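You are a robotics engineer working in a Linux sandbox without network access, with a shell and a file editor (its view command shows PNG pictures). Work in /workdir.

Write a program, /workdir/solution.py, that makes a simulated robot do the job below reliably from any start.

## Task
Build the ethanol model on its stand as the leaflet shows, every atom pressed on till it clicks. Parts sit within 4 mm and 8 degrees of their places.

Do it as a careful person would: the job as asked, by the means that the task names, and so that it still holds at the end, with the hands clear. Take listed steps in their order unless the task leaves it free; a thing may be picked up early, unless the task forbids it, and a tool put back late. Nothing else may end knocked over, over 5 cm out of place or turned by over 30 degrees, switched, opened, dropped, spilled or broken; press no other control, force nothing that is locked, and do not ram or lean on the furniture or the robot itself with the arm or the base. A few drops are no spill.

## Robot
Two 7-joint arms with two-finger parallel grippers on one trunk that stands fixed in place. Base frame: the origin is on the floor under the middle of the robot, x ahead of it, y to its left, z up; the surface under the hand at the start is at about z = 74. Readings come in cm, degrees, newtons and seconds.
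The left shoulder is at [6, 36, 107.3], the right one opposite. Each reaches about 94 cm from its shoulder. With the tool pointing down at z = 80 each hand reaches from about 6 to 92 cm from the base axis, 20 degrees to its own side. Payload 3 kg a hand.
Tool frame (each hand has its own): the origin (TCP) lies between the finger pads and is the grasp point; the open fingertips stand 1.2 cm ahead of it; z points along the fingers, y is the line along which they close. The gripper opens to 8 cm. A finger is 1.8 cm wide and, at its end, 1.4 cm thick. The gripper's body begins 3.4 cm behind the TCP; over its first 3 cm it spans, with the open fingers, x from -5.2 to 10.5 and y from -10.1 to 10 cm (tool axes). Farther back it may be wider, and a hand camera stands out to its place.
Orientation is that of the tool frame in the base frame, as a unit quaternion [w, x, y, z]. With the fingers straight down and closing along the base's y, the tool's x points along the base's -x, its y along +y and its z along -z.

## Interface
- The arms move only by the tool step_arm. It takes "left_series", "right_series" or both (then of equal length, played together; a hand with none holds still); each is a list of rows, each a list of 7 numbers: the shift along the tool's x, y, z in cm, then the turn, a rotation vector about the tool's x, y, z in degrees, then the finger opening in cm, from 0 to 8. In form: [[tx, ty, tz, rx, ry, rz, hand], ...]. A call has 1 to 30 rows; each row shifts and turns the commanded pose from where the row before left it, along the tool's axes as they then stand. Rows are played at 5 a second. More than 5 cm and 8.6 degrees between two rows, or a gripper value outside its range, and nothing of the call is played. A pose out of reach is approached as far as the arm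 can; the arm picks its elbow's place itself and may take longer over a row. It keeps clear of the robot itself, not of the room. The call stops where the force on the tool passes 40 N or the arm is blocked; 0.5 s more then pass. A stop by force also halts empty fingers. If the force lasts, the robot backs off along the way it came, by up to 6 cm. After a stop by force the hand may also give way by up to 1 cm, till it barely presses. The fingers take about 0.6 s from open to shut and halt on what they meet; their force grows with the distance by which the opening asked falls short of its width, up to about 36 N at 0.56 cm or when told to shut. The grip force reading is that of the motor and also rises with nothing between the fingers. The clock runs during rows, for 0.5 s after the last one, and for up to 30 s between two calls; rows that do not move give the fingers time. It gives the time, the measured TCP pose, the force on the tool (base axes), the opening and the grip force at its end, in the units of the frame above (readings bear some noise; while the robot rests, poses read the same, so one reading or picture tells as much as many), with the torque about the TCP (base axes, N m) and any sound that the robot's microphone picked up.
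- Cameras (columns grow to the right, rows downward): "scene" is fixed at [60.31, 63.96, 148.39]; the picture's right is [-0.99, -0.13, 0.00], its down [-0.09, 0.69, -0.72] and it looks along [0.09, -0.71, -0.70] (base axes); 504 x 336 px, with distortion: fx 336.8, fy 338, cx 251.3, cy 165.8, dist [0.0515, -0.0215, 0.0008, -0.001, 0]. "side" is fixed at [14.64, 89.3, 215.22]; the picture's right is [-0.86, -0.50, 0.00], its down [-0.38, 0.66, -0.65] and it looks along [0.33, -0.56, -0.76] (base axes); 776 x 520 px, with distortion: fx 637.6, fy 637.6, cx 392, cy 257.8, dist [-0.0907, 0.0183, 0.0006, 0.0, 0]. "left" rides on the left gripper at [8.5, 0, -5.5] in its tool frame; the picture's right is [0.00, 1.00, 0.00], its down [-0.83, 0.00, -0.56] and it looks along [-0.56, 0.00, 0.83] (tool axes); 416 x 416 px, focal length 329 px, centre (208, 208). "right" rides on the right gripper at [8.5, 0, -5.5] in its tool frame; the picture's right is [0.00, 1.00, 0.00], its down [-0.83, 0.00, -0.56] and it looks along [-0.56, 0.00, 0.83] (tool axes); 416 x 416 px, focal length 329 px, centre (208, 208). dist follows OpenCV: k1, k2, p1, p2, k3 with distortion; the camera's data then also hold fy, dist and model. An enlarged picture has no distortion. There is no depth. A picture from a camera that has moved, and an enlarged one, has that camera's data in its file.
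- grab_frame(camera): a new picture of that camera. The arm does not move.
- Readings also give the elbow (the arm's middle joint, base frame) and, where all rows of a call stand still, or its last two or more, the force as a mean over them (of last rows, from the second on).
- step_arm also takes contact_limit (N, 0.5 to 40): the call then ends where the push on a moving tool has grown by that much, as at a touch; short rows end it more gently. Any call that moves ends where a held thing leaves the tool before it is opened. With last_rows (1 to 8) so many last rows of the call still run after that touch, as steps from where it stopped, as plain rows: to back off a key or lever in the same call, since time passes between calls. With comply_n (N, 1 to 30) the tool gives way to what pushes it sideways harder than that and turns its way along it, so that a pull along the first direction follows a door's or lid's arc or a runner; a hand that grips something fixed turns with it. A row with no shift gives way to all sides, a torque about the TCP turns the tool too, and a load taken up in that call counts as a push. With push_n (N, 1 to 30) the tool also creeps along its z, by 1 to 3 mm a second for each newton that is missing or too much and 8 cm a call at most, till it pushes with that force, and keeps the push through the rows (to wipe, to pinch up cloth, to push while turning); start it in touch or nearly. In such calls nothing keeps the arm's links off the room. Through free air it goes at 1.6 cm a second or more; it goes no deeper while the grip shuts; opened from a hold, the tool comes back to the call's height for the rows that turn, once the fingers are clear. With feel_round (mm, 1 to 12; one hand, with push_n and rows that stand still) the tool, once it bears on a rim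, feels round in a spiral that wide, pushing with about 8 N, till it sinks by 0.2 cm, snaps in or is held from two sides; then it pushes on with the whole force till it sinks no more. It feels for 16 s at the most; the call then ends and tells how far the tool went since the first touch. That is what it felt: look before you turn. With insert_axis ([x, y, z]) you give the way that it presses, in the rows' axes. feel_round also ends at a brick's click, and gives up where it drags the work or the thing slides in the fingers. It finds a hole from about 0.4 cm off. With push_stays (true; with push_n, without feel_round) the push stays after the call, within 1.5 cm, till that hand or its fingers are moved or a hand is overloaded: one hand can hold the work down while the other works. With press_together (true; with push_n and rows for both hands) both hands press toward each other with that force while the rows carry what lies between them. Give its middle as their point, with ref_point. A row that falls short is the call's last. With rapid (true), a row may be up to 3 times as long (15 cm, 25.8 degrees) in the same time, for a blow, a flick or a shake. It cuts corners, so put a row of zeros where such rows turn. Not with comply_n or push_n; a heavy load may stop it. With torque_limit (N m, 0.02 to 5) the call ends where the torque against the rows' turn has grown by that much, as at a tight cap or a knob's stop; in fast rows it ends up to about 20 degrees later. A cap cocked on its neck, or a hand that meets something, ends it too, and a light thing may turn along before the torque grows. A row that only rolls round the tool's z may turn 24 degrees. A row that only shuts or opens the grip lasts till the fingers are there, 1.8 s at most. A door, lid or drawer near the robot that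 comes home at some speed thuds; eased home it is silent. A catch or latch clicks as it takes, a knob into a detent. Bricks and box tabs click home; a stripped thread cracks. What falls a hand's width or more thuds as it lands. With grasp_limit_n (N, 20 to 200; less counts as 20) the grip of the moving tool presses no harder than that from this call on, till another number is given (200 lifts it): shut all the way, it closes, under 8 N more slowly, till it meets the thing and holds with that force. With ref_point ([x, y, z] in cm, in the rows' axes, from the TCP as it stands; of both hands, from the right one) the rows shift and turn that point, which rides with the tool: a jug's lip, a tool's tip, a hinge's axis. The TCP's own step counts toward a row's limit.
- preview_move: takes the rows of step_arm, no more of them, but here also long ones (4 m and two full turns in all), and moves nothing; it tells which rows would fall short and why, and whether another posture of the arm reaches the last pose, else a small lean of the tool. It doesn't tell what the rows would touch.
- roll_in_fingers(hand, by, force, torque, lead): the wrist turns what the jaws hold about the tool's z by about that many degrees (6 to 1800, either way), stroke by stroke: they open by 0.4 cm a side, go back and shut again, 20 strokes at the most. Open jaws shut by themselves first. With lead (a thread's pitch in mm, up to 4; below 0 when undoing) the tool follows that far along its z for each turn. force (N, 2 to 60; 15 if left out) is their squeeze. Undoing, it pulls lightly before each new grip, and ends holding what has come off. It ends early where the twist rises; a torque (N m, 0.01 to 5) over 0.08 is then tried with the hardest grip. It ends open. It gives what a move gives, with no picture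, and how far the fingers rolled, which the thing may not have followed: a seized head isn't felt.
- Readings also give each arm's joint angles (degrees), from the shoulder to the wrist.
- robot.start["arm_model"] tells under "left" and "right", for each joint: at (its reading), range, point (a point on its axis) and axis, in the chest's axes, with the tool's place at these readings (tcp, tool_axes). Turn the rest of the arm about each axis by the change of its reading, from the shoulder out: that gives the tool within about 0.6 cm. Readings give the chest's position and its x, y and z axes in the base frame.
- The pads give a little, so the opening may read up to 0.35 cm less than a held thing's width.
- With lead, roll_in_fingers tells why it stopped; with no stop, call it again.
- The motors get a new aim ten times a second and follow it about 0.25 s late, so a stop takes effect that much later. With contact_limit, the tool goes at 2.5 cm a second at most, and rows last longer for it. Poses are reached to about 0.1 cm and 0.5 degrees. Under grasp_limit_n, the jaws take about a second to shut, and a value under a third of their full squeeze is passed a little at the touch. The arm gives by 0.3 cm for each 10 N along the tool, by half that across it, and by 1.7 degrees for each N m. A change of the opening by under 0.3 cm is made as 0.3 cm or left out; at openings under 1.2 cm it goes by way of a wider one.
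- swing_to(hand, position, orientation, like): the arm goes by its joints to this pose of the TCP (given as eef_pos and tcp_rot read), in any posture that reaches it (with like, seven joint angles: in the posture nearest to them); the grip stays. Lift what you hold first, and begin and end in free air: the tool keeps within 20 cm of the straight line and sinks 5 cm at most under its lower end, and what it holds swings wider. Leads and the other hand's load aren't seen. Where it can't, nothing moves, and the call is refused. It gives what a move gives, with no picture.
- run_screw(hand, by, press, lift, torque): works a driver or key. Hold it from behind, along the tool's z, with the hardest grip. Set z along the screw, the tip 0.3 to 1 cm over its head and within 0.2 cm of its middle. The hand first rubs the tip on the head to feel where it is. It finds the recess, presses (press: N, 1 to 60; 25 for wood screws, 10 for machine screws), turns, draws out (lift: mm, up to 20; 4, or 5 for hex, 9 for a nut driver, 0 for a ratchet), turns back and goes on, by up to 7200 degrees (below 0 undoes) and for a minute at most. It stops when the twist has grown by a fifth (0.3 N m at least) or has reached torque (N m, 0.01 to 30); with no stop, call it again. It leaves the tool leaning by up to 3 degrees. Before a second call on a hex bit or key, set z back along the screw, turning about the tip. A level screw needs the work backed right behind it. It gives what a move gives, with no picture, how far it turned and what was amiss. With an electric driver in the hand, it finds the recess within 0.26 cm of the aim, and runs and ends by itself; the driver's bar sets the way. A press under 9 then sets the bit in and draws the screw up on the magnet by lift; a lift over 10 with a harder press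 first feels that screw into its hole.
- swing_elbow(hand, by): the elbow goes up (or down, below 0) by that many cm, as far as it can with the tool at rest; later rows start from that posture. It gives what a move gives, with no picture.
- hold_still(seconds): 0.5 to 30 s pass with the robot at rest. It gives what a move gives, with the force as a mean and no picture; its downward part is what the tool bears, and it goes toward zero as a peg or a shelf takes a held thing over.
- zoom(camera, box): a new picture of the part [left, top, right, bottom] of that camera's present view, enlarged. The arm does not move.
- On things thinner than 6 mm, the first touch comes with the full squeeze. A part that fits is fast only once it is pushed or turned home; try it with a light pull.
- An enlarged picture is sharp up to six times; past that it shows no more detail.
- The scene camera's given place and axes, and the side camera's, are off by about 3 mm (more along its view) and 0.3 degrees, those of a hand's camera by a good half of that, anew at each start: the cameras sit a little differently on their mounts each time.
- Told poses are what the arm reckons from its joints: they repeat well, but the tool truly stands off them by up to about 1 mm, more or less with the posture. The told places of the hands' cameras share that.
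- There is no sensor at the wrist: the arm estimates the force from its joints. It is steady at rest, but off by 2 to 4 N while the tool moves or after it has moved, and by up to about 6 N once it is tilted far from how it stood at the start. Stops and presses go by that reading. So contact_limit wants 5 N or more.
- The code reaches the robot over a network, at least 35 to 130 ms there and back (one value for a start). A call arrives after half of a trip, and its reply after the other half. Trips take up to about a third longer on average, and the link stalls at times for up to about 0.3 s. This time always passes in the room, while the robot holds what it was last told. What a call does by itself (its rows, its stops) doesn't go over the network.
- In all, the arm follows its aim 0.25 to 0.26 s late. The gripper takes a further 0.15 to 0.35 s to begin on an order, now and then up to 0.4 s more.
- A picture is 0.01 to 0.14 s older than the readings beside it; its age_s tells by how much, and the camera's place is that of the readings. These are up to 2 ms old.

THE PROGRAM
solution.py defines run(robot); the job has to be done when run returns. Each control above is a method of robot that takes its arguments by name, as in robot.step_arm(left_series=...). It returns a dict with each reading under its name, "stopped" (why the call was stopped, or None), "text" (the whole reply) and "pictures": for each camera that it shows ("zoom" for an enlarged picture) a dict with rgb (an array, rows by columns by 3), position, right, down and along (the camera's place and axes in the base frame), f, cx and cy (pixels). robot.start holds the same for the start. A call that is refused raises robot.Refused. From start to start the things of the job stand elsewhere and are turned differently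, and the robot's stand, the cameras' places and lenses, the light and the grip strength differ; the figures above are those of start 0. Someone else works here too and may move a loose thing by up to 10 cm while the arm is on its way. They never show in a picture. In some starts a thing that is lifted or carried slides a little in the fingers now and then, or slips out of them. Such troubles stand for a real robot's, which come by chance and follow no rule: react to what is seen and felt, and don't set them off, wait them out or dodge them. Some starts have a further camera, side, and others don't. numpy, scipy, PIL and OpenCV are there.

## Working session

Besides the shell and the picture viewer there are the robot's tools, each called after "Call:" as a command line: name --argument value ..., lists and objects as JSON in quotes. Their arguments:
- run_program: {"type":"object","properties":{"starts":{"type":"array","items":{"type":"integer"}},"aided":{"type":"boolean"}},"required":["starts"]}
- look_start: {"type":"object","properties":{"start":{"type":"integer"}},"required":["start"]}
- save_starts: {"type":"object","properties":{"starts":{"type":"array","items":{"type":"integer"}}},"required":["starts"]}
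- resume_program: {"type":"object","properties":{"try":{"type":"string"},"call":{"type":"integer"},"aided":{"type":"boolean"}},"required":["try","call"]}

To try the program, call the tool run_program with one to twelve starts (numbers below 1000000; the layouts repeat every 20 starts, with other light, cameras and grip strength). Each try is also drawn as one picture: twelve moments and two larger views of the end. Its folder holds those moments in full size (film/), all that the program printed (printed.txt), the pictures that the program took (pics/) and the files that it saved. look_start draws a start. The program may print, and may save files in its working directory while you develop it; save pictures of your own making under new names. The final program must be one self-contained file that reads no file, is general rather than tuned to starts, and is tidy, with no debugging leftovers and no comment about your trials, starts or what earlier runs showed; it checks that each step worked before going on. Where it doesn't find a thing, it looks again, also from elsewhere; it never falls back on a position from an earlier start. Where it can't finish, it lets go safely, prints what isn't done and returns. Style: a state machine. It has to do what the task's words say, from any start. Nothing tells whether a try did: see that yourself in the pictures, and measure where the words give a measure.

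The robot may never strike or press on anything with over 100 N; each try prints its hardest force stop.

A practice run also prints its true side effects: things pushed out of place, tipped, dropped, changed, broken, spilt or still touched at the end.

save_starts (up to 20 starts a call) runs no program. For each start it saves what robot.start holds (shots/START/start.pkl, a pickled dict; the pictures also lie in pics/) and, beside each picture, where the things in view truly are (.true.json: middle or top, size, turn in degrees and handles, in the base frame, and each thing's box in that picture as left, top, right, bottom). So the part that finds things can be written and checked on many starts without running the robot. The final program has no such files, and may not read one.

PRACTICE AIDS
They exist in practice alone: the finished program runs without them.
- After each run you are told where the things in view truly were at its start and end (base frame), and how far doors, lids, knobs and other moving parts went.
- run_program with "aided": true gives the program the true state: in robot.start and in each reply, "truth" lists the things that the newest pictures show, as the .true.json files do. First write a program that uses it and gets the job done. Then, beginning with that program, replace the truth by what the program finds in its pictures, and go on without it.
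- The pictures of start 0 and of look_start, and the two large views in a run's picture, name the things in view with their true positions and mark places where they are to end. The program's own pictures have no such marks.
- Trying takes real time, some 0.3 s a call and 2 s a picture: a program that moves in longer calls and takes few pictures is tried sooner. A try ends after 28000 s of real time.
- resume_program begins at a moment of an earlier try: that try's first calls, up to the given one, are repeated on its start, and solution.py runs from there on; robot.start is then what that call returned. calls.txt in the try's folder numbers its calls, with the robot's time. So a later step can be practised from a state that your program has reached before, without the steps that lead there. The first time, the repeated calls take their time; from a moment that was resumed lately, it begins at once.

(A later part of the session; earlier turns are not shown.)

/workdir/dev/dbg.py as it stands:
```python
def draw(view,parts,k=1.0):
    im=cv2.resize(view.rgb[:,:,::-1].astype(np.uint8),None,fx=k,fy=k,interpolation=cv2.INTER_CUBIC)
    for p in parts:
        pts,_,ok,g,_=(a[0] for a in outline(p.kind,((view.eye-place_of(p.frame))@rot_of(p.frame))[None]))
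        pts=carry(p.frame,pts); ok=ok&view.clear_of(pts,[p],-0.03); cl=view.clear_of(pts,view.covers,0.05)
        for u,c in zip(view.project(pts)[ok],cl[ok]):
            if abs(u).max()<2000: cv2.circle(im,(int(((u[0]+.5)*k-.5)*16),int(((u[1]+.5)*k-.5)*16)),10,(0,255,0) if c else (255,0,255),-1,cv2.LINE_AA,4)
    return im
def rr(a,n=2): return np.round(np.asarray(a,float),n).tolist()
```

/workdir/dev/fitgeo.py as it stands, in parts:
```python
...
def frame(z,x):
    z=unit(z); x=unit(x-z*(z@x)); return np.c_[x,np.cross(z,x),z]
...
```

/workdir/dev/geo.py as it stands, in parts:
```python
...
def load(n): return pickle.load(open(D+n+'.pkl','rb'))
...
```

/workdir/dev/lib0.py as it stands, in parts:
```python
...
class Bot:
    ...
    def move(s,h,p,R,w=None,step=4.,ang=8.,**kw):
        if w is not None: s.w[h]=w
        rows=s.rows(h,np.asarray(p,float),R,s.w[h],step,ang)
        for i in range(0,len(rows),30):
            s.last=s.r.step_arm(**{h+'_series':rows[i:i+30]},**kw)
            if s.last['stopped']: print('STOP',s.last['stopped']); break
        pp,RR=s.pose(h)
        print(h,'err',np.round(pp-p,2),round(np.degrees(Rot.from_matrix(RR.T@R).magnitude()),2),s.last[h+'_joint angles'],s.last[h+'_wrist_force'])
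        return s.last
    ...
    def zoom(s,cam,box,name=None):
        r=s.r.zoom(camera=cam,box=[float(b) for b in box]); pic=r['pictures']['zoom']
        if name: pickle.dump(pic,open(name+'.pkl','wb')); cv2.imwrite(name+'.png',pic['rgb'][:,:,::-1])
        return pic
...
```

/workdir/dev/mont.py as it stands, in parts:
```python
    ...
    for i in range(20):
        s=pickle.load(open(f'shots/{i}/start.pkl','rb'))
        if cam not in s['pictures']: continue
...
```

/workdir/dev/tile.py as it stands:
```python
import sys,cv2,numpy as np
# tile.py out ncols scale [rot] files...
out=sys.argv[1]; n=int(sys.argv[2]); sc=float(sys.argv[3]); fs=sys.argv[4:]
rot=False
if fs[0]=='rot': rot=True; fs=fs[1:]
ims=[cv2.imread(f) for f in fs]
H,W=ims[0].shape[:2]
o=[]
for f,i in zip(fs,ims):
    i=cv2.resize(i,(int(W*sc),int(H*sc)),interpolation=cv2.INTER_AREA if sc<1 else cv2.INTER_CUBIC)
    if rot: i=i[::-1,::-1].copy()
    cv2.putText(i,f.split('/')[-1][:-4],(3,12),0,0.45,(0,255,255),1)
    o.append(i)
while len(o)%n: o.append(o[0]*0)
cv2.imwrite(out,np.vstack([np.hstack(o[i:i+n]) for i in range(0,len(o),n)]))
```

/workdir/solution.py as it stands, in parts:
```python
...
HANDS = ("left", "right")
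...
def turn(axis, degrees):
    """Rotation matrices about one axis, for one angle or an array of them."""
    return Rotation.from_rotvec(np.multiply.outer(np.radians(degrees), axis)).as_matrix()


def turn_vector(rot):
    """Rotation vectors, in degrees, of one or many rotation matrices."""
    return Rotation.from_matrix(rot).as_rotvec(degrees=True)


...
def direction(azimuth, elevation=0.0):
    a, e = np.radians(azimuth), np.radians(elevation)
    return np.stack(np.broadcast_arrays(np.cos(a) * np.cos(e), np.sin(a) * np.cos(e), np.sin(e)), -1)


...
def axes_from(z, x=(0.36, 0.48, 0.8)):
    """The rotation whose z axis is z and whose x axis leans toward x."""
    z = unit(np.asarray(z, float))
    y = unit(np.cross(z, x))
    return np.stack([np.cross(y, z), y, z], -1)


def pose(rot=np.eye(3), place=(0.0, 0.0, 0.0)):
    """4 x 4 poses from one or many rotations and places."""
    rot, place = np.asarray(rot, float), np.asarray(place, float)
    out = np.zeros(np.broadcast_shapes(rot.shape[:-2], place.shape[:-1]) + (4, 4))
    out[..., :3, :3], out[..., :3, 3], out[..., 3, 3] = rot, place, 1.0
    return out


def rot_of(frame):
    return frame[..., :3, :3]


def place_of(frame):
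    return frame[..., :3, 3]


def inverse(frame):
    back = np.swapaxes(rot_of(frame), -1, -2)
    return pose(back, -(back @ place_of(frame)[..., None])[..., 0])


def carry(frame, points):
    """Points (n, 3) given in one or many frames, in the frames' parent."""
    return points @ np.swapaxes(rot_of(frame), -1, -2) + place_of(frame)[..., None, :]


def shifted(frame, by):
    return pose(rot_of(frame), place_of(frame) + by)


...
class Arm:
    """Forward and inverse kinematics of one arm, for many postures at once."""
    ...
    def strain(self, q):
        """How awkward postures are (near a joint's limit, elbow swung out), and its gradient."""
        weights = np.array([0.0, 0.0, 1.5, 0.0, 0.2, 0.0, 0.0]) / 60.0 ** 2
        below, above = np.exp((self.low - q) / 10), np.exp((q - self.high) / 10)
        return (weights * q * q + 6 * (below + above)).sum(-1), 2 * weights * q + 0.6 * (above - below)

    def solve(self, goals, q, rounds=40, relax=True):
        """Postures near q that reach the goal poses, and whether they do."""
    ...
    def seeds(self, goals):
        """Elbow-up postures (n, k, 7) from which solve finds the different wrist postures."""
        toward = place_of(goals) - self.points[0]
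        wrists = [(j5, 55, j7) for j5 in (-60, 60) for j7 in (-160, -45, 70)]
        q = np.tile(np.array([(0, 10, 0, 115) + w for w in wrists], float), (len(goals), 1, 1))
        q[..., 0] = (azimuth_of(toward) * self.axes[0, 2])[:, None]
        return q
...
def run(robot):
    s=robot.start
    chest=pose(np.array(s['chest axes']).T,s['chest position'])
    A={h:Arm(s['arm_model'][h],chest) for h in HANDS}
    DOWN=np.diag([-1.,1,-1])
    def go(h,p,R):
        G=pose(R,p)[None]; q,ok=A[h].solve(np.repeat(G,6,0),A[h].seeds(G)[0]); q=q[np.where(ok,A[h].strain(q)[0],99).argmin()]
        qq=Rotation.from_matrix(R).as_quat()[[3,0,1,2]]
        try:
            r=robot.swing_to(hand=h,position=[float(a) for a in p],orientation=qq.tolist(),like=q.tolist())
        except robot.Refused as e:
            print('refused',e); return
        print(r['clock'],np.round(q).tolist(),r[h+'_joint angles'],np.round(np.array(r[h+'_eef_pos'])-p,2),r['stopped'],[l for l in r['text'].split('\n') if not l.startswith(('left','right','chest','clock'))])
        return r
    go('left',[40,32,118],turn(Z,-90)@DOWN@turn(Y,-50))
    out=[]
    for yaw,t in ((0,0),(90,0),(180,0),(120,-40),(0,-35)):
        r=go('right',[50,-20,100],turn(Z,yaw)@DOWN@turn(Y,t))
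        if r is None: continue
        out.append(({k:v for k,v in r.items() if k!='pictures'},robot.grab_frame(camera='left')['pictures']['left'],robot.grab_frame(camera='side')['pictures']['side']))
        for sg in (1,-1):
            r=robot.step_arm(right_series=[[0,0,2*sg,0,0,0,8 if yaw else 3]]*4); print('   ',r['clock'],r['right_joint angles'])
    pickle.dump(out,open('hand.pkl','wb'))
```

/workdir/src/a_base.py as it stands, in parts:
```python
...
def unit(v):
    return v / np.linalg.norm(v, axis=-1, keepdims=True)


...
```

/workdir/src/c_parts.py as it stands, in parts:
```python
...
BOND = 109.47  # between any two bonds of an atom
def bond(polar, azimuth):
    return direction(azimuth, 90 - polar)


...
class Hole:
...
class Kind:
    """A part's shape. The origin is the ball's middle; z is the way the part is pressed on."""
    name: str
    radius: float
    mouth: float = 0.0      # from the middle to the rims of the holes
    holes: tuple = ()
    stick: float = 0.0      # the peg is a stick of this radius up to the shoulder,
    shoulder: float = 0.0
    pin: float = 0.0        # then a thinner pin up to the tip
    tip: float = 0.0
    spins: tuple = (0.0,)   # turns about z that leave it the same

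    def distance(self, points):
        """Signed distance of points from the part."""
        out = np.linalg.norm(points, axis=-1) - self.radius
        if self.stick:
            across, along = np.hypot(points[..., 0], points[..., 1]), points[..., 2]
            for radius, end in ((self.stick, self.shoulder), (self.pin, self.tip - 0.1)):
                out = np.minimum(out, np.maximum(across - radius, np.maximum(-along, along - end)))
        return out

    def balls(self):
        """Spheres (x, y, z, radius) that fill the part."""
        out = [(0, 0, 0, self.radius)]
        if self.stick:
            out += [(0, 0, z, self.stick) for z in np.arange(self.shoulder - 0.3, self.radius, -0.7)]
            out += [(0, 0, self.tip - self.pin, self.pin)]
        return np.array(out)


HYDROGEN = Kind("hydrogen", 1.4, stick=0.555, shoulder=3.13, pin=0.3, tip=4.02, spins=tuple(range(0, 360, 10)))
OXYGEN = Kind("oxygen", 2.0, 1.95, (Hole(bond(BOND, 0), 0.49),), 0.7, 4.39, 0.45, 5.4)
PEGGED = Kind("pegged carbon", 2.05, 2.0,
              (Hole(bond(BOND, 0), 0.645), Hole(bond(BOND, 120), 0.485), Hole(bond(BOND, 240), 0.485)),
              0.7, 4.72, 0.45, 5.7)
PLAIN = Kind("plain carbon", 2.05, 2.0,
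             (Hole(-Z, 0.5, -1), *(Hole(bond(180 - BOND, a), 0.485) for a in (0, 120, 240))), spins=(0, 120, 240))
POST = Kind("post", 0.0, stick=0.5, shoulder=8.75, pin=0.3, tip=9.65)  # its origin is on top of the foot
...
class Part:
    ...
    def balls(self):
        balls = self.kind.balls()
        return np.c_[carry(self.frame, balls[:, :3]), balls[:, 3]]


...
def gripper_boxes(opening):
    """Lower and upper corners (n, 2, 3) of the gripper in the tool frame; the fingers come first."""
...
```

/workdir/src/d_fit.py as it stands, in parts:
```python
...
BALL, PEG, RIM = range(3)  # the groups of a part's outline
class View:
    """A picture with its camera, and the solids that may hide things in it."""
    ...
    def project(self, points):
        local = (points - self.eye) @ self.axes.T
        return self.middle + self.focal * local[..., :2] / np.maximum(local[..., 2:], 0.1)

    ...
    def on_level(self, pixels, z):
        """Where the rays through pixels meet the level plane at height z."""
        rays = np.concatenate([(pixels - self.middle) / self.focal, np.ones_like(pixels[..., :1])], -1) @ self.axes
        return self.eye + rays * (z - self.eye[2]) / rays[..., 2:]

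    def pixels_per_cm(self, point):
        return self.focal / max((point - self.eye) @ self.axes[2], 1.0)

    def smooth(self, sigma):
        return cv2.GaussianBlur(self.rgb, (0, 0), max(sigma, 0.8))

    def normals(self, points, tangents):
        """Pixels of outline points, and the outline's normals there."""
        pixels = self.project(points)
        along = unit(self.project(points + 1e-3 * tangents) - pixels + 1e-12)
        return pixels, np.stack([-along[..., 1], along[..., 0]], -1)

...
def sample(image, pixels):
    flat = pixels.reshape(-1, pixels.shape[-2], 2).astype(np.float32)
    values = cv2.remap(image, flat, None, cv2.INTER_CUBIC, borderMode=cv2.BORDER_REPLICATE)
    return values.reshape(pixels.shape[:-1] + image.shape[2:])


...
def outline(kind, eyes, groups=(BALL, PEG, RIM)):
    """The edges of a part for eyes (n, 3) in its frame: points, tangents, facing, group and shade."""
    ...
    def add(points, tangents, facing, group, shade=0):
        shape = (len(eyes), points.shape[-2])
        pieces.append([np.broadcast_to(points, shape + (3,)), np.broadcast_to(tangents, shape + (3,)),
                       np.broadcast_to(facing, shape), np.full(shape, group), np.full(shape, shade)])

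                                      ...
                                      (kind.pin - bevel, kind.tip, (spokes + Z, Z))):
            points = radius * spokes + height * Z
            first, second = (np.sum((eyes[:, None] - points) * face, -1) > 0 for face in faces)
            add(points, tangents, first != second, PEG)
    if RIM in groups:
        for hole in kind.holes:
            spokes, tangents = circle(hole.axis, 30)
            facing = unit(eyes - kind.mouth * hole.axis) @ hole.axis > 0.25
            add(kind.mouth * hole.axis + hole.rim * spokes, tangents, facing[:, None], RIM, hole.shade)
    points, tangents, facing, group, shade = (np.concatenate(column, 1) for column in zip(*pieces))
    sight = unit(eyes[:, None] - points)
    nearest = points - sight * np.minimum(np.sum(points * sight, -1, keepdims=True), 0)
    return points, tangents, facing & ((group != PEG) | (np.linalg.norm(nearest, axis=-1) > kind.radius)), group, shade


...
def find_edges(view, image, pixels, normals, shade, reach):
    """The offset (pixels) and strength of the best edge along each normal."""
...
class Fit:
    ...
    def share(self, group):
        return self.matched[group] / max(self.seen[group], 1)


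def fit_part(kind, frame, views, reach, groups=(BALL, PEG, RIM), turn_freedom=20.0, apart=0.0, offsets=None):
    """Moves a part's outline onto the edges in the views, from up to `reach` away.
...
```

```bash
cd /workdir && cat > src/e_rig.py <<'EOF'


# ---------------------------------------------------------------- the robot

class Trouble(Exception):
    """A step did not go as planned."""


class Rig:
    """The robot's controls, in poses of the base frame."""

    def __init__(self, robot):
        self.robot, self.reading = robot, robot.start
        chest = pose(np.array(robot.start["chest axes"]).T, robot.start["chest position"])
        self.arms = {hand: Arm(robot.start["arm_model"][hand], chest) for hand in HANDS}
        self.opening = {hand: 8.0 for hand in HANDS}

    def call(self, control, **arguments):
        try:
            self.reading = getattr(self.robot, control)(**arguments)
        except self.robot.Refused as refusal:
            raise Trouble(f"{control} was refused: {refusal}") from None
        return self.reading

    def tool(self, hand):
        rot = Rotation.from_quat(np.roll(self.reading[hand + "_tcp_rot"], -1)).as_matrix()
        return pose(rot, self.reading[hand + "_eef_pos"])

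    def joints(self, hand):
        return np.array(self.reading[hand + "_joint angles"])

    def width(self, hand):
        return self.reading[hand + "_width"]

    def force(self, hand):
        return np.array(self.reading[hand + "_wrist_force"])

    def slide(self, hand, goal, stride=2.0, **options):
        """Moves the tool straight to a pose. Returns why it stopped early, or None."""
        start = self.tool(hand)
        shift, twist = place_of(goal) - place_of(start), turn_vector(rot_of(start).T @ rot_of(goal))
        count = int(np.clip(np.ceil(max(np.linalg.norm(shift) / stride, np.linalg.norm(twist) / 6)), 1, 30))
        rots = rot_of(start) @ turn(twist, np.arange(count) / count)
        rows = [[*(shift @ rot / count).tolist(), *(twist / count).tolist(), self.opening[hand]] for rot in rots]
        return self.call("step_arm", **{hand + "_series": rows}, **options)["stopped"]

    def grip(self, hand, opening):
        self.opening[hand] = float(opening)
        self.call("step_arm", **{hand + "_series": [[0.0] * 6 + [self.opening[hand]]] * 2})

    def swing(self, hand, q):
        goal = self.arms[hand].tool(q)
        quaternion = np.roll(Rotation.from_matrix(rot_of(goal)).as_quat(), 1)
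        return self.call("swing_to", hand=hand, position=place_of(goal).tolist(), orientation=quaternion.tolist(),
                         like=q.tolist())["stopped"]

    def gripper(self, hand):
        return [Box(self.tool(hand), low, high) for low, high in gripper_boxes(self.width(hand))[:4]]

    def look(self, hand, balls=None):
        """A picture from a hand's camera, enlarged to the spheres (x, y, z, radius) if they are given."""
        if balls is None:
            picture = self.robot.grab_frame(camera=hand)["pictures"][hand]
        else:
            local = carry(inverse(self.tool(hand) @ CAMERA), balls[:, :3])
            depth = np.maximum(local[:, 2:], 1.0)
            pixels, radii = MIDDLE + FOCAL * np.c_[local[:, 0], local[:, 1]] / depth, 1.2 * FOCAL * balls[:, 3:] / depth
            low, high = (np.clip(a, 0, 2 * MIDDLE) for a in ((pixels - radii).min(0), (pixels + radii).max(0)))
            half = np.clip((high - low).max() / 2, MIDDLE / 6, MIDDLE - 1)
            middle = np.clip((low + high) / 2, half, 2 * MIDDLE - half)
            picture = self.robot.zoom(camera=hand, box=np.r_[middle - half, middle + half].tolist())["pictures"]["zoom"]
        return View(picture, self.gripper(hand))
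EOF
cat > dev/exp1.py <<'EOF'
import pickle
DOWN=np.diag([-1.,1,-1])
def extra(r): return [l for l in r['text'].split('\n') if not l.startswith(('left','right','chest','clock'))]
class X1:
    def __init__(s,robot): s.g=Rig(robot); s.n=0
    def go(s,h,T):
        A=s.g.arms[h]; q,ok=A.solve(np.repeat(T[None],6,0),A.seeds(T[None])[0]); assert ok.any()
        st=s.g.swing(h,q[np.where(ok,A.strain(q)[0],99).argmin()])
        if st: print('STOP',st)
    def fine(s,h,T):
        for i in range(3):
            s.g.slide(h,T); e=place_of(s.g.tool(h))-place_of(T); a=turn_vector(rot_of(s.g.tool(h))@rot_of(T).T)
            print('   fine',rr(e),rr(a,1))
            if np.linalg.norm(e)<0.03: break
    def show(s,v,parts,name):
        cv2.imwrite(f'{name}.png',draw(v,parts)); pickle.dump((v.__dict__|{'covers':[]},s.g.reading['text']),open(f'{name}.pkl','wb'))
    def st(s,h,tag):
        r=s.g.reading; print(tag,r['clock'],r[h+'_eef_pos'],'F',r[h+'_wrist_force'],'T',r[h+'_torque'],r[h+'_width'],r[h+'_finger_force'],extra(r))
def pad(balls,m): return balls+[0,0,0,m]
def run(robot):
    x=X1(robot); g=x.g; h='right'
    x.go('left',pose(DOWN,[36,30,118]))
    x.go(h,pose(DOWN@turn(Y,15),[48,-20,120]))
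    v=g.look(h); m=(v.rgb[...,2]>1.5*v.rgb[...,0]+5).astype(np.uint8); m=cv2.morphologyEx(m,cv2.MORPH_CLOSE,np.ones((9,9)))
    n,l,st,c=cv2.connectedComponentsWithStats(m); k=1+np.argmax(st[1:,4])
    S=v.on_level(st[k,:2]+st[k,2:4]/2,75.2); print('stand',rr(S))
    post=Part(POST,pose(place=S))
    C=[t for t in robot.start['truth'] if t['name'].startswith('plain')][0]
    c1=Part(PLAIN,pose(axes_from(-Z,direction(C['yaw']+180)),C['centre']))
    R=turn(Z,C['yaw']+120)@DOWN
    x.go(h,pose(R,place_of(c1.frame)+[0,0,8])); g.grip(h,6)
    v=g.look(h,pad(c1.balls(),1)); f=fit_part(PLAIN,c1.frame,[v],.5); c1.frame=f.frame; x.show(v,[c1],'a0'); print(rr(place_of(f.frame)),f.seen,f.matched)
    x.fine(h,pose(R,place_of(c1.frame)+[0,0,.3]))
    g.grip(h,0); x.st(h,'grip')
    hold=inverse(g.tool(h))@c1.frame
    g.slide(h,shifted(g.tool(h),[0,0,8]),1.0); x.st(h,'lift')
    def inhand(kind,hold,name):
        p=Part(kind,g.tool(h)@hold); v=g.look(h,pad(p.balls(),.5)); f=fit_part(kind,p.frame,[v],.3); p.frame=f.frame; x.show(v,[p],name)
        new=inverse(g.tool(h))@f.frame; print(name,rr(place_of(hold)),rr(place_of(new)),rr(turn_vector(rot_of(new)@rot_of(hold).T),1),f.seen,f.matched); return new
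    hold=inhand(PLAIN,hold,'a1')
    R=axes_from(-Z,direction(90))
    def goal(up): return pose(R,place_of(post.frame)+[0,0,POST.shoulder+2.0+up])@inverse(hold)
    x.go(h,shifted(g.tool(h),[0,0,10])); x.go(h,goal(9)); 
    vs=[]
    for dy in (-3,3):
        g.slide(h,goal(8)@pose(place=[0,dy,0])); vs.append(g.look(h,pad(post.balls()[1:],1)[[0,6,-1]]))
    f=fit_part(POST,post.frame,vs,.8,turn_freedom=.01); post.frame=f.frame; print('post',rr(place_of(f.frame)),f.seen,f.matched); x.show(vs[1],[post],'a2')
    hold=inhand(PLAIN,hold,'a3')
    g.slide(h,goal(3)); x.fine(h,goal(1.4)); g.call('hold_still',seconds=.5); x.st(h,'pre')
    for up in np.arange(1.0,-0.9,-0.15):
        g.call('step_arm',right_series=[[*(np.array([0,0,-.15 if up<.99 else -.4])@rot_of(g.tool(h))).tolist(),0,0,0,0]]); x.st(h,f'{up:.2f}')
        if g.reading['stopped'] or g.force(h)[2]>30: break
    hold=inhand(PLAIN,hold,'a4')
    g.grip(h,6); x.st(h,'open'); c1.frame=g.tool(h)@hold
    g.slide(h,shifted(g.tool(h),[0,0,5]))
    v=g.look(h,pad(c1.balls(),1)); f=fit_part(PLAIN,c1.frame,[v],.5); c1.frame=f.frame; x.show(v,[c1],'a5'); print(rr(place_of(f.frame)),rr(rot_of(f.frame),3),f.seen,f.matched)
EOF
cat src/*.py dev/dbg.py dev/exp1.py > solution.py
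```

```text
(no output)
```

Call:
run_program --starts '[4]' --aided true

```text
start 4: the program ran to its end; ended at 38 s after 39 calls; force stops 0; side effects: none; picture: runs/007_start4/film.png
truly, at the start (base frame, cm): plain carbon atom middle [53.2, -27.8, 78.0], turned -87.0 degrees; pegged carbon atom middle [47.7, -45.6, 75.6], turned -88.0 degrees; oxygen atom middle [62.1, -31.5, 77.0], turned -87.0 degrees; hydrogen atom middle [47.4, 21.0, 76.4], turned -82.0 degrees; hydrogen atom middle [48.3, 14.8, 76.4], turned -82.0 degrees; hydrogen atom middle [49.1, 8.7, 76.4], turned -82.0 degrees; hydrogen atom middle [56.5, 22.3, 76.4], turned -82.0 degrees; hydrogen atom middle [57.4, 16.1, 76.4], turned -82.0 degrees; hydrogen atom middle [58.2, 10.0, 76.4], turned -82.0 degrees; lab balance side door middle [83.5, 44.8, 109.2], slid to 0.0 (shut 0.0, open 10.8); 20 g calibration weight middle [58.0, 50.0, 91.6], turned -90.0 degrees; large atom board middle [58.9, -31.7, 75.5], turned -87.0 degrees; weight tray middle [58.0, 52.0, 90.7], turned -90.0 degrees; 50 g calibration weight middle [58.0, 53.2, 92.0], turned -90.0 degrees; lab balance middle [81.0, 55.0, 105.5], turned -90.0 degrees; hydrogen atom board middle [52.9, 15.5, 75.2], turned -82.0 degrees
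truly, at the end (base frame, cm): plain carbon atom middle [54.0, -7.9, 86.2], turned -88.0 degrees; pegged carbon atom middle [47.7, -45.6, 75.6], turned -88.0 degrees; oxygen atom middle [62.1, -31.5, 77.0], turned -86.0 degrees; hydrogen atom middle [47.4, 21.0, 76.4], turned -82.0 degrees; hydrogen atom middle [48.3, 14.8, 76.4], turned -82.0 degrees; hydrogen atom middle [49.1, 8.7, 76.4], turned -82.0 degrees; hydrogen atom middle [56.5, 22.3, 76.4], turned -82.0 degrees; hydrogen atom middle [57.4, 16.1, 76.4], turned -82.0 degrees; hydrogen atom middle [58.2, 10.0, 76.4], turned -82.0 degrees; hydrogen atom board middle [52.9, 15.5, 75.2], turned -82.0 degrees; large atom board middle [58.9, -31.7, 75.5], turned -87.0 degrees; leaflet middle [88.4, -2.3, 87.3], turned -98.0 degrees; safety spectacles middle [40.3, 55.9, 92.4], turned -100.0 degrees; 20 g calibration weight middle [58.0, 50.0, 91.6], turned -90.0 degrees; 50 g calibration weight middle [58.0, 53.2, 92.0], turned -90.0 degrees; weight tray middle [58.0, 52.0, 90.7], turned -90.0 degrees
truly, parts that move: lab balance side door slides from 0 (shut) to 108 (open) mm: 0 at the start, 0 to 0 on the way, 0 at the end
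stand [54.39, -7.59, 75.2]
[52.92, -27.99, 78.53] [120.   0.  30.] [119.   0.  19.]
   fine [0.04, -0.01, -0.01] [-0.0, -0.3, -0.1]
   fine [0.03, -0.02, -0.01] [-0.0, -0.3, 0.4]
   fine [-0.03, 0.04, -0.03] [0.3, 0.1, -0.2]
grip 12.4 [52.9, -27.92, 78.82] F [-2.1, 0.4, 3.5] T [-0.06, -0.23, 0.13] 4.12 32.5 []
lift 14.6 [52.82, -28.02, 86.83] F [-0.8, 0.9, 2.0] T [0.01, -0.27, -0.02] 4.12 32.7 []
a1 [0.02, -0.07, 0.29] [0.05, 0.01, 0.4] [0.1, 1.0, -0.1] [113.   0.  55.] [111.   0.  40.]
post [53.82, -7.98, 75.5] [  0. 125.   0.] [  0. 118.   0.]
a3 [0.05, 0.01, 0.4] [0.07, 0.05, 0.39] [-0.3, 0.0, -0.1] [107.   0.  55.] [107.   0.  42.]
   fine [0.02, 0.0, -0.01] [0.1, -0.2, 0.4]
pre 24.2 [53.93, -8.0, 88.06] F [-0.7, 0.2, 2.5] T [0.03, -0.06, 0.03] 4.12 31.9 []
1.00 24.9 [53.92, -8.0, 87.68] F [-0.8, 1.6, 3.2] T [-0.05, -0.08, 0.06] 4.12 31.8 []
0.85 25.7 [53.92, -8.0, 87.68] F [-1.2, 1.2, 5.6] T [-0.07, -0.07, 0.06] 4.12 32.0 []
0.70 26.4 [53.84, -8.03, 87.34] F [-1.1, 1.0, 1.0] T [-0.01, -0.14, 0.1] 4.12 32.1 []
0.55 27.2 [53.89, -7.99, 87.26] F [-2.1, -0.8, 2.6] T [-0.08, 0.0, 0.11] 4.12 32.0 []
0.40 27.9 [53.9, -7.99, 87.09] F [-3.3, -0.5, 3.5] T [-0.17, -0.11, 0.13] 4.12 31.7 []
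0.25 28.6 [53.89, -8.0, 87.08] F [-1.2, 1.4, 3.6] T [-0.12, -0.18, 0.13] 4.12 31.6 []
0.10 29.4 [53.89, -8.0, 87.03] F [-2.9, 0.5, 7.5] T [-0.08, -0.24, 0.14] 4.12 32.4 []
-0.05 30.1 [53.89, -8.01, 87.01] F [-4.1, -0.5, 10.6] T [-0.05, -0.22, 0.14] 4.12 31.7 []
-0.20 30.9 [53.89, -8.01, 87.0] F [-5.0, -0.9, 12.7] T [-0.05, -0.2, 0.14] 4.12 32.0 []
-0.35 31.6 [53.88, -8.0, 86.9] F [-5.0, -1.5, 13.5] T [-0.03, -0.14, 0.12] 4.12 31.9 []
-0.50 32.4 [53.9, -7.99, 86.88] F [-7.7, -3.9, 17.1] T [-0.08, -0.11, 0.11] 4.12 32.1 []
-0.65 33.1 [53.9, -7.99, 86.87] F [-6.9, -2.8, 18.8] T [-0.07, -0.13, 0.12] 4.12 32.3 []
-0.80 33.9 [53.92, -7.97, 86.82] F [-7.1, -3.8, 21.6] T [-0.01, -0.14, 0.11] 4.12 31.9 []
a4 [0.07, 0.05, 0.39] [0.09, 0.03, 0.32] [-0.5, 6.2, -0.4] [108.   0.  48.] [105.   0.  34.]
open 36.8 [53.89, -7.97, 87.01] F [-0.3, -0.1, 1.2] T [0.11, -0.12, 0.1] 6.03 0.1 []
[53.68, -8.09, 86.63] [[-0.018, 1.0, 0.002], [0.999, 0.018, -0.028], [-0.028, 0.001, -1.0]] [120.   0.  30.] [118.   0.  16.]
```

```bash
cd /workdir
python dev/tile.py dev/t.png 4 0.85 runs/007_start4/a{1,2,3,4}.png; tail -12 runs/007_start4/calls.txt | tr '\n' ';'; cat > dev/t_prof.py <<'EOF'
import sys,pickle,glob,time
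for f in ('src/a_base.py','src/c_parts.py','src/d_fit.py','dev/dbg.py'): exec(open(f).read())
def L(d,n): return View(pickle.load(open(f'runs/{d}/{n}.pkl','rb')))
def L2(d,n):
    v=View.__new__(View); v.__dict__=pickle.load(open(f'runs/{d}/{n}.pkl','rb'))[0]; return v
np.set_printoptions(linewidth=220,suppress=True)
for v,c in ((L('005_start2','c2_0'),[62.6,-23.07,76.07]),(L('005_start2','c1_0'),[35.94,-29.5,78.16]),(L2('007_start4','a0'),[52.92,-27.99,78.53]),(L2('007_start4','a5'),[53.68,-8.09,86.63])):
    f=fit_part(PLAIN,pose(place=c),[v],.2,(BALL,))
    P,T,_,_,_=(a[0] for a in outline(PLAIN,(v.eye-place_of(f.frame))[None],(BALL,)))
    px,n=v.normals(P+place_of(f.frame),T); n*=np.sign(np.sum(n*(px-px.mean(0)),1))[:,None]
    s=np.arange(-6,5); pr=sample(v.rgb,px[:,None]+n[:,None]*s[:,None])
    print('px/cm',round(v.pixels_per_cm(np.array(c)),1), 'sign',np.sum(v.normals(P+place_of(f.frame),T)[1]*n,1).mean().round(1))
    for k in range(2): print(np.round(np.median(pr[60*k:60*k+20,:,0],0)))
EOF
python dev/t_prof.py
```

```text
28 28.6 s step_arm;29 29.4 s step_arm;30 30.1 s step_arm;31 30.9 s step_arm;32 31.6 s step_arm;33 32.4 s step_arm;34 33.1 s step_arm;35 33.9 s step_arm;36 33.9 s zoom;37 36.8 s step_arm;38 37.9 s step_arm;39 38.0 s zoom;px/cm 32.6 sign 1.0
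[38. 39. 41. 43. 47. 54. 68. 85. 88. 89. 88.]
[28. 30. 32. 33. 37. 42. 51. 64. 64. 63. 64.]
px/cm 59.8 sign 1.0
[ 43.  45.  47.  52.  56.  63.  79.  95. 100. 101. 100.]
[35. 36. 37. 40. 42. 47. 54. 59. 58. 59. 59.]
px/cm 59.2 sign 1.0
[ 88.  92.  97. 104. 113. 125. 158. 220. 217. 218. 195.]
[ 68.  73.  76.  81.  84.  93. 104. 115. 109. 110. 108.]
px/cm 57.1 sign 1.0
[ 81.  85.  91.  95. 101. 103. 148. 230. 220. 215. 216.]
[ 74.  79.  81.  88.  93.  85. 107. 193. 181. 173. 160.]
```

View /workdir/dev/t.png

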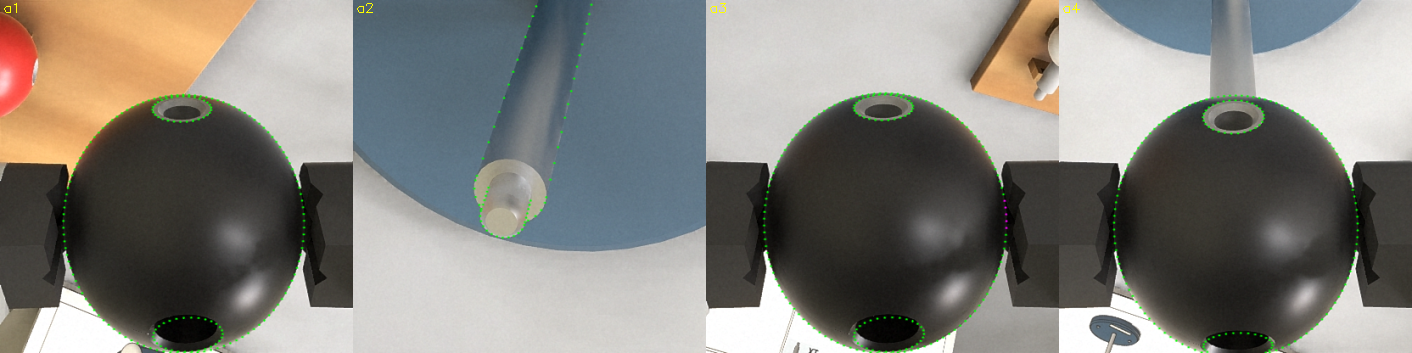

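```bash
cd /workdir && python - <<'EOF'
s=open('dev/exp1.py').read()
open('dev/expbase.py','w').write(s[:s.index('def run(')]+'''
def revive(robot,n):
    if 'arm_model' not in robot.start:
        robot.start['arm_model']=pickle.load(open(f'/workdir/shots/{n}/start.pkl','rb'))['arm_model']
''')
EOF
cat > dev/exp2.py <<'EOF'
def run(robot):
    print('arm_model' in robot.start); revive(robot,4)
    x=X1(robot); g=x.g; h='right'; g.opening[h]=0.
    for n in (20,25,30):
        g.call('step_arm',right_series=[[0.]*7]*8,push_n=n,comply_n=2); x.st(h,f'push{n}')
    g.call('step_arm',right_series=[[0,0,-.1,0,0,0,0]]*6,contact_limit=30); x.st(h,'pull')
    g.call('hold_still',seconds=.5); x.st(h,'rest')
    for i in range(3):
        g.call('step_arm',right_series=[[0,0,0,0,0,3,0]]*2); x.st(h,'twist')
    g.grip(h,6); x.st(h,'open')
    c1=Part(PLAIN,pose(axes_from(-Z,direction(90)),[53.7,-8.05,86.4]))
    g.slide(h,shifted(g.tool(h),[0,0,6]))
    out={}
    for nm,kind,c in (('c1',PLAIN,[53.7,-8.05,86.4]),('o',OXYGEN,[60.4,-31.6,77]),('h',HYDROGEN,[47.8,8.5,76.4])):
        R=turn(Z,0 if nm!='c1' else 30)@DOWN@turn(Y,10); vs=[]; c=np.array(c)
        for i,(dy,d) in enumerate(((0,34),(0,17),(-6,20),(6,20))):
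            T=pose(R,c-R@(place_of(CAMERA)+d*CAMERA[:3,2]+[0,dy,0]))
            if i==0: x.go(h,T)
            else: g.slide(h,T)
            vs.append(g.look(h,np.array([[*c,3.]])))
        g.slide(h,shifted(g.tool(h),[0,0,12]))
        out[nm]=(c,[v.__dict__|{'covers':[]} for v in vs])
    pickle.dump(out,open('cal.pkl','wb'))
EOF
cat src/*.py dev/dbg.py dev/expbase.py dev/exp2.py > solution.py
```

```text
(no output)
```

Call:
resume_program --try "007_start4" --call 35 --aided true

```text
start 4: the program ran to its end; ended at 78 s after 37 calls; force stops 0; side effects: none; picture: runs/008_start4/film.png
truly, at the start (base frame, cm): plain carbon atom middle [53.2, -27.8, 78.0], turned -87.0 degrees; pegged carbon atom middle [47.7, -45.6, 75.6], turned -88.0 degrees; oxygen atom middle [62.1, -31.5, 77.0], turned -87.0 degrees; hydrogen atom middle [47.4, 21.0, 76.4], turned -82.0 degrees; hydrogen atom middle [48.3, 14.8, 76.4], turned -82.0 degrees; hydrogen atom middle [49.1, 8.7, 76.4], turned -82.0 degrees; hydrogen atom middle [56.5, 22.3, 76.4], turned -82.0 degrees; hydrogen atom middle [57.4, 16.1, 76.4], turned -82.0 degrees; hydrogen atom middle [58.2, 10.0, 76.4], turned -82.0 degrees; lab balance side door middle [83.5, 44.8, 109.2], slid to 0.0 (shut 0.0, open 10.8); 20 g calibration weight middle [58.0, 50.0, 91.6], turned -90.0 degrees; large atom board middle [58.9, -31.7, 75.5], turned -87.0 degrees; weight tray middle [58.0, 52.0, 90.7], turned -90.0 degrees; 50 g calibration weight middle [58.0, 53.2, 92.0], turned -90.0 degrees; lab balance middle [81.0, 55.0, 105.5], turned -90.0 degrees; hydrogen atom board middle [52.9, 15.5, 75.2], turned -82.0 degrees
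truly, at the end (base frame, cm): plain carbon atom middle [54.0, -7.9, 86.0], turned -89.0 degrees; pegged carbon atom middle [47.7, -45.6, 75.6], turned -88.0 degrees; oxygen atom middle [62.1, -31.5, 77.0], turned -86.0 degrees; hydrogen atom middle [47.4, 21.0, 76.4], turned -82.0 degrees; hydrogen atom middle [48.3, 14.8, 76.4], turned -82.0 degrees; hydrogen atom middle [49.1, 8.7, 76.4], turned -82.0 degrees; hydrogen atom middle [56.5, 22.3, 76.4], turned -82.0 degrees; hydrogen atom middle [57.4, 16.1, 76.4], turned -82.0 degrees; hydrogen atom middle [58.2, 10.0, 76.4], turned -82.0 degrees; hydrogen atom board middle [52.9, 15.5, 75.2], turned -82.0 degrees; safety spectacles middle [40.3, 55.9, 92.4], turned -100.0 degrees; 20 g calibration weight middle [58.0, 50.0, 91.6], turned -90.0 degrees; 50 g calibration weight middle [58.0, 53.2, 92.0], turned -90.0 degrees; weight tray middle [58.0, 52.0, 90.7], turned -90.0 degrees; large atom board middle [58.9, -31.7, 75.5], turned -87.0 degrees; leaflet middle [88.4, -2.3, 87.3], turned -98.0 degrees
truly, parts that move: lab balance side door slides from 0 (shut) to 108 (open) mm: 0 at the start, 0 to 0 on the way, 0 at the end
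True
push20 36.0 [53.77, -8.03, 86.76] F [-1.7, 0.0, 19.1] T [0.0, -0.1, 0.09] 4.12 32.0 ['heard: snap']
push25 38.1 [53.76, -8.05, 86.7] F [-1.0, -1.2, 26.4] T [0.05, -0.15, 0.06] 4.14 32.0 []
push30 40.3 [53.8, -8.0, 86.06] F [-2.8, 0.0, 29.2] T [-0.14, -0.27, 0.09] 4.14 32.1 []
pull 42.0 [53.8, -8.0, 86.03] F [2.1, 3.2, 15.7] T [-0.28, -0.38, 0.09] 4.14 32.1 []
rest 43.1 [53.8, -8.0, 86.03] F [2.1, 3.4, 15.8] T [-0.35, -0.41, 0.07] 4.14 32.5 []
twist 44.0 [53.75, -8.01, 85.91] F [2.8, 3.2, 13.1] T [0.13, -0.09, 0.54] 4.14 32.2 []
twist 45.0 [53.66, -8.03, 85.84] F [0.6, 1.1, 10.2] T [0.12, -0.09, 0.54] 4.14 32.2 []
twist 45.9 [53.5, -8.03, 85.8] F [-5.2, 4.4, 12.2] T [0.09, -0.25, 0.68] 4.14 32.0 []
open 48.1 [53.49, -8.03, 85.8] F [-1.4, 1.3, 1.4] T [-0.03, -0.18, 0.05] 6.05 0.0 []
```

```bash
cd /workdir
cat > dev/t_cal.py <<'EOF'
import sys,pickle,glob,time,dataclasses
for f in ('src/a_base.py','src/c_parts.py','src/d_fit.py','dev/dbg.py'): exec(open(f).read())
def V(d):
    v=View.__new__(View); v.__dict__=d; return v
out=pickle.load(open('runs/008_start4/cal.pkl','rb'))
for nm,kind in (('c1',PLAIN),('o',OXYGEN),('h',HYDROGEN)):
    c,vs=out[nm]; vs=[V(v) for v in vs]; A=np.zeros((3,3));b=np.zeros(3);ps=[]
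    for v in vs:
        p=place_of(fit_part(kind,pose(place=c),[v],.6,(BALL,)).frame); ps.append(p); d=unit(p-v.eye); M=np.eye(3)-np.outer(d,d);A+=M;b+=M@v.eye
    P=np.linalg.solve(A,b)
    print(nm,rr(P),[rr(p) for p in ps],'r',[round(kind.radius*np.linalg.norm(P-v.eye)/np.linalg.norm(p-v.eye),3) for p,v in zip(ps,vs)])
EOF
python dev/t_cal.py
```

```text
c1 [53.87, -7.94, 86.28] [[53.61, -8.12, 86.79], [53.77, -7.98, 86.59], [53.7, -7.91, 86.65], [53.79, -8.14, 86.67]] r [np.float64(2.087), np.float64(2.09), np.float64(2.091), np.float64(2.095)]
o [60.31, -31.58, 77.18] [[60.23, -31.61, 77.24], [60.27, -31.55, 77.36], [60.28, -31.54, 77.32], [60.25, -31.62, 77.28]] r [np.float64(2.005), np.float64(2.022), np.float64(2.015), np.float64(2.013)]
h [47.68, 8.55, 76.71] [[47.65, 8.54, 76.75], [47.7, 8.56, 76.76], [47.68, 8.54, 76.68], [47.65, 8.54, 76.73]] r [np.float64(1.402), np.float64(1.403), np.float64(1.398), np.float64(1.402)]
```

```bash
cd /workdir && python - <<'EOF'
import re
s=open('src/c_parts.py').read()
s=s.replace('OXYGEN = Kind("oxygen", 2.0, 1.95,','OXYGEN = Kind("oxygen", 2.005, 1.95,')
s=s.replace('"pegged carbon", 2.05, 2.0,','"pegged carbon", 2.09, 2.035,').replace('0.645), Hole(bond(BOND, 120), 0.485), Hole(bond(BOND, 240), 0.485)),\n              0.7, 4.72, 0.45, 5.7)','0.655), Hole(bond(BOND, 120), 0.493), Hole(bond(BOND, 240), 0.493)),\n              0.71, 4.8, 0.455, 5.8)')
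s=s.replace('"plain carbon", 2.05, 2.0,','"plain carbon", 2.09, 2.035,').replace('0.485) for a','0.493) for a')
open('src/c_parts.py','w').write(s)
import pickle,cv2,numpy as np
ims=[]
for i,h in ((4,'right'),(2,'right'),(3,'left')):
    im=pickle.load(open(f'shots/{i}/start.pkl','rb'))['pictures'][h]['rgb'][280:400,310:416,::-1].astype(float)
    im=(255*(im/255)**0.6).astype(np.uint8)
    ims.append(cv2.resize(im,None,fx=4,fy=4,interpolation=cv2.INTER_CUBIC))
cv2.imwrite('dev/t.png',np.hstack(ims))
EOF
```

```text
(no output)
```

View /workdir/dev/t.png

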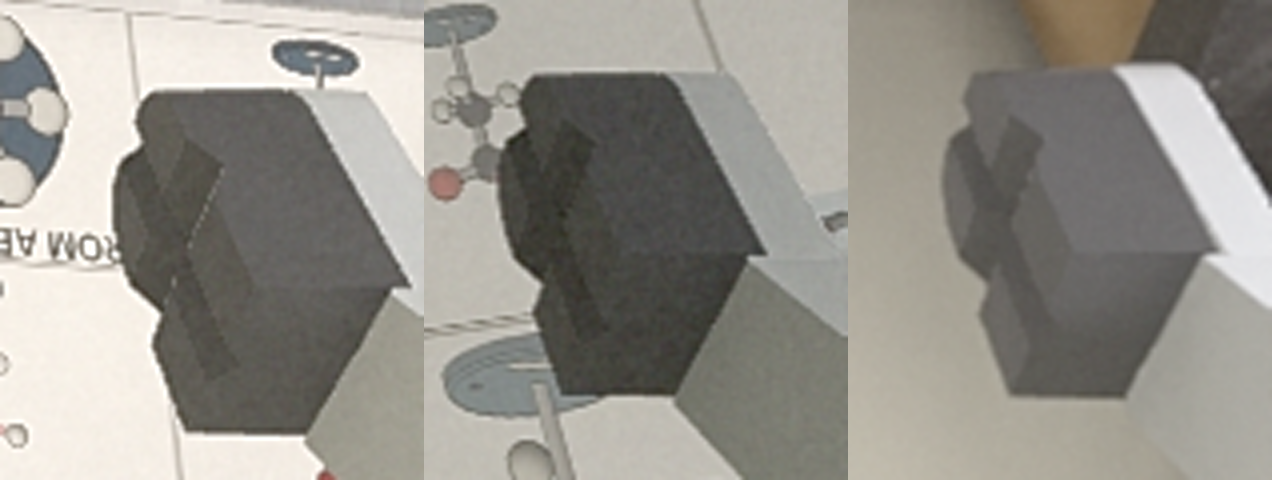

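```bash
cd /workdir && python - <<'EOF'
s=open('src/c_parts.py').read()
s=s.replace('''    spins: tuple = (0.0,)   # turns about z that leave it the same
''','''    spins: tuple = (0.0,)   # turns about z that leave it the same
    lines: tuple = ()       # further straight edges, as pairs of ends
''')
open('src/c_parts.py','w').write(s)
s=open('src/d_fit.py').read()
s=s.replace('''facing[:, None], RIM, hole.shade)
''','''facing[:, None], RIM, hole.shade)
        for start, end in np.array(kind.lines):
            add(np.linspace(start, end, 14)[1:-1], unit(end - start), True, RIM)
''')
open('src/d_fit.py','w').write(s)
EOF
cat > dev/t_fing.py <<'EOF'
import sys,pickle,glob,time,dataclasses
for f in ('src/a_base.py','src/c_parts.py','src/d_fit.py','dev/dbg.py'): exec(open(f).read())
def fk(g,a=4):
    xh,zt,zb,y1,y2,xl=g; L=[]
    for s in (-1,1):
        L+=[((xh,s*(a+.15),zt),(xh,s*(a+.9),zt)),((xh,s*(a+y1),.8),(xh,s*(a+y1),-.5)),((.6,s*(a+y2),zb),(-.6,s*(a+y2),zb)),((xl,s*(a+.1),zb),(xl,s*(a+.8),zb))]
    return Kind('f',0,lines=tuple(L))
D=[]
for i in range(20):
    s=pickle.load(open(f'shots/{i}/start.pkl','rb'))
    for h in HANDS:
        T=pose(Rotation.from_quat(np.roll(s[h+'_tcp_rot'],-1)).as_matrix(),s[h+'_eef_pos']); D.append((View(s['pictures'][h]),T,f'{i}{h[0]}'))
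print(np.mean([place_of(inverse(T)@pose(place=v.eye)) for v,T,_ in D],0),np.mean([v.axes@rot_of(T) for v,T,_ in D],0))
g=np.array([.88,1.1,-.7,1.0,.9,-.88])
for it in range(5):
    k=fk(g); offs=[];res=[];sh=[]
    for v,T,n in D:
        f=fit_part(k,T,[v],.35,turn_freedom=.01); offs.append(place_of(inverse(T)@f.frame)); sh.append(f.share(RIM))
        P,Tn,_,_,shade=(a[0] for a in outline(k,np.array([[8.5,0,-5.5]])))
        Tm=pose(rot_of(T),place_of(f.frame)); px,nn=v.normals(carry(Tm,P),Tn@rot_of(T).T); o,m=find_edges(v,v.smooth(.8),px,nn,shade,4.)
        res.append((v,T,Tm,px+nn*o[:,None],nn,m>4))
    offs=np.array(offs)
    from scipy.optimize import least_squares
    def R(x):
        P=outline(fk(np.r_[g[0],x[:5]]),np.array([[8.5,0,-5.5]]))[0][0]; o=x[5:].reshape(-1,3)
        return np.concatenate([np.sum((v.project(carry(T,P+oo))-e)*nn,1)[ok] for (v,T,Tm,e,nn,ok),oo in zip(res,o)]+[np.median(o,0)*0+o.mean(0)*300,[(x[4]+g[0])*30]])
    x=least_squares(R,np.r_[g[1:],offs.ravel()],loss='soft_l1',f_scale=.5,max_nfev=10).x; g[1:]=x[:5]
    print(rr(g,3),rr(offs.mean(0)),rr(offs.std(0)),rr(np.percentile(sh,[0,10,50])))
for (v,T,n),o,s in zip(D,offs,sh): print(n,rr(o),round(s,2),end=' | ')
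EOF
python dev/t_fing.py
```

```text
[ 8.50489225 -0.0085482  -5.50669616] [[-2.87404520e-04  9.99999840e-01 -5.77598496e-05]
 [-8.26736162e-01 -2.56086537e-04 -5.62598097e-01]
 [-5.62597913e-01 -1.06510559e-04  8.26738796e-01]]
[0.88, 1.077, -0.656, 0.956, 0.861, -0.887] [-0.14, 0.03, 0.15] [0.14, 0.08, 0.11] [0.41, 0.46, 0.76]
[0.88, 1.063, -0.589, 0.868, 0.788, -0.882] [-0.08, 0.02, 0.12] [0.14, 0.09, 0.13] [0.43, 0.62, 0.79]
[0.88, 1.084, -0.526, 0.904, 0.819, -0.893] [0.05, 0.0, 0.02] [0.14, 0.1, 0.15] [0.5, 0.75, 0.8]
[0.88, 0.941, -0.553, 0.904, 0.807, -0.87] [-0.01, 0.0, -0.01] [0.14, 0.1, 0.15] [0.44, 0.74, 0.82]
[0.88, 0.941, -0.543, 0.906, 0.81, -0.872] [-0.0, 0.0, 0.01] [0.14, 0.1, 0.15] [0.4, 0.9, 0.99]
0l [-0.07, 0.05, 0.08] 1.0 | 0r [0.16, -0.14, 0.02] 1.0 | 1l [-0.0, -0.09, 0.13] 0.85 | 1r [-0.04, 0.03, 0.02] 0.94 | 2l [-0.03, 0.05, 0.01] 0.88 | 2r [-0.11, 0.04, 0.15] 1.0 | 3l [0.04, 0.03, 0.02] 1.0 | 3r [-0.11, -0.05, 0.14] 1.0 | 4l [0.09, 0.09, -0.08] 0.99 | 4r [0.21, 0.04, -0.29] 0.99 | 5l [0.09, -0.02, -0.39] 0.91 | 5r [0.14, 0.09, -0.02] 1.0 | 6l [0.2, -0.05, -0.12] 0.99 | 6r [0.03, -0.28, 0.02] 1.0 | 7l [-0.16, 0.1, 0.18] 0.99 | 7r [-0.21, 0.15, -0.14] 1.0 | 8l [0.17, -0.0, -0.21] 1.0 | 8r [-0.02, -0.05, -0.08] 0.4 | 9l [-0.14, 0.02, 0.06] 0.99 | 9r [0.16, 0.03, 0.1] 1.0 | 10l [-0.21, 0.09, 0.11] 0.99 | 10r [-0.14, 0.13, 0.01] 0.99 | 11l [0.21, -0.11, -0.22] 0.86 | 11r [0.05, -0.11, 0.05] 0.96 | 12l [-0.19, 0.07, 0.05] 1.0 | 12r [-0.18, -0.17, 0.17] 1.0 | 13l [-0.08, -0.13, 0.38] 0.97 | 13r [-0.12, -0.07, -0.08] 1.0 | 14l [-0.28, -0.12, 0.14] 0.99 | 14r [0.02, 0.22, 0.16] 1.0 | 15l [0.2, -0.12, -0.13] 0.99 | 15r [0.12, 0.16, -0.09] 0.99 | 16l [-0.14, -0.02, 0.08] 0.98 | 16r [0.01, 0.04, 0.05] 0.96 | 17l [0.19, -0.04, -0.11] 0.96 | 17r [0.0, 0.08, 0.12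] 1.0 | 18l [0.07, -0.03, -0.06] 0.99 | 18r [-0.12, 0.13, 0.01] 1.0 | 19l [0.08, 0.07, -0.18] 0.91 | 19r [0.0, -0.02, 0.15] 0.99 | 
```

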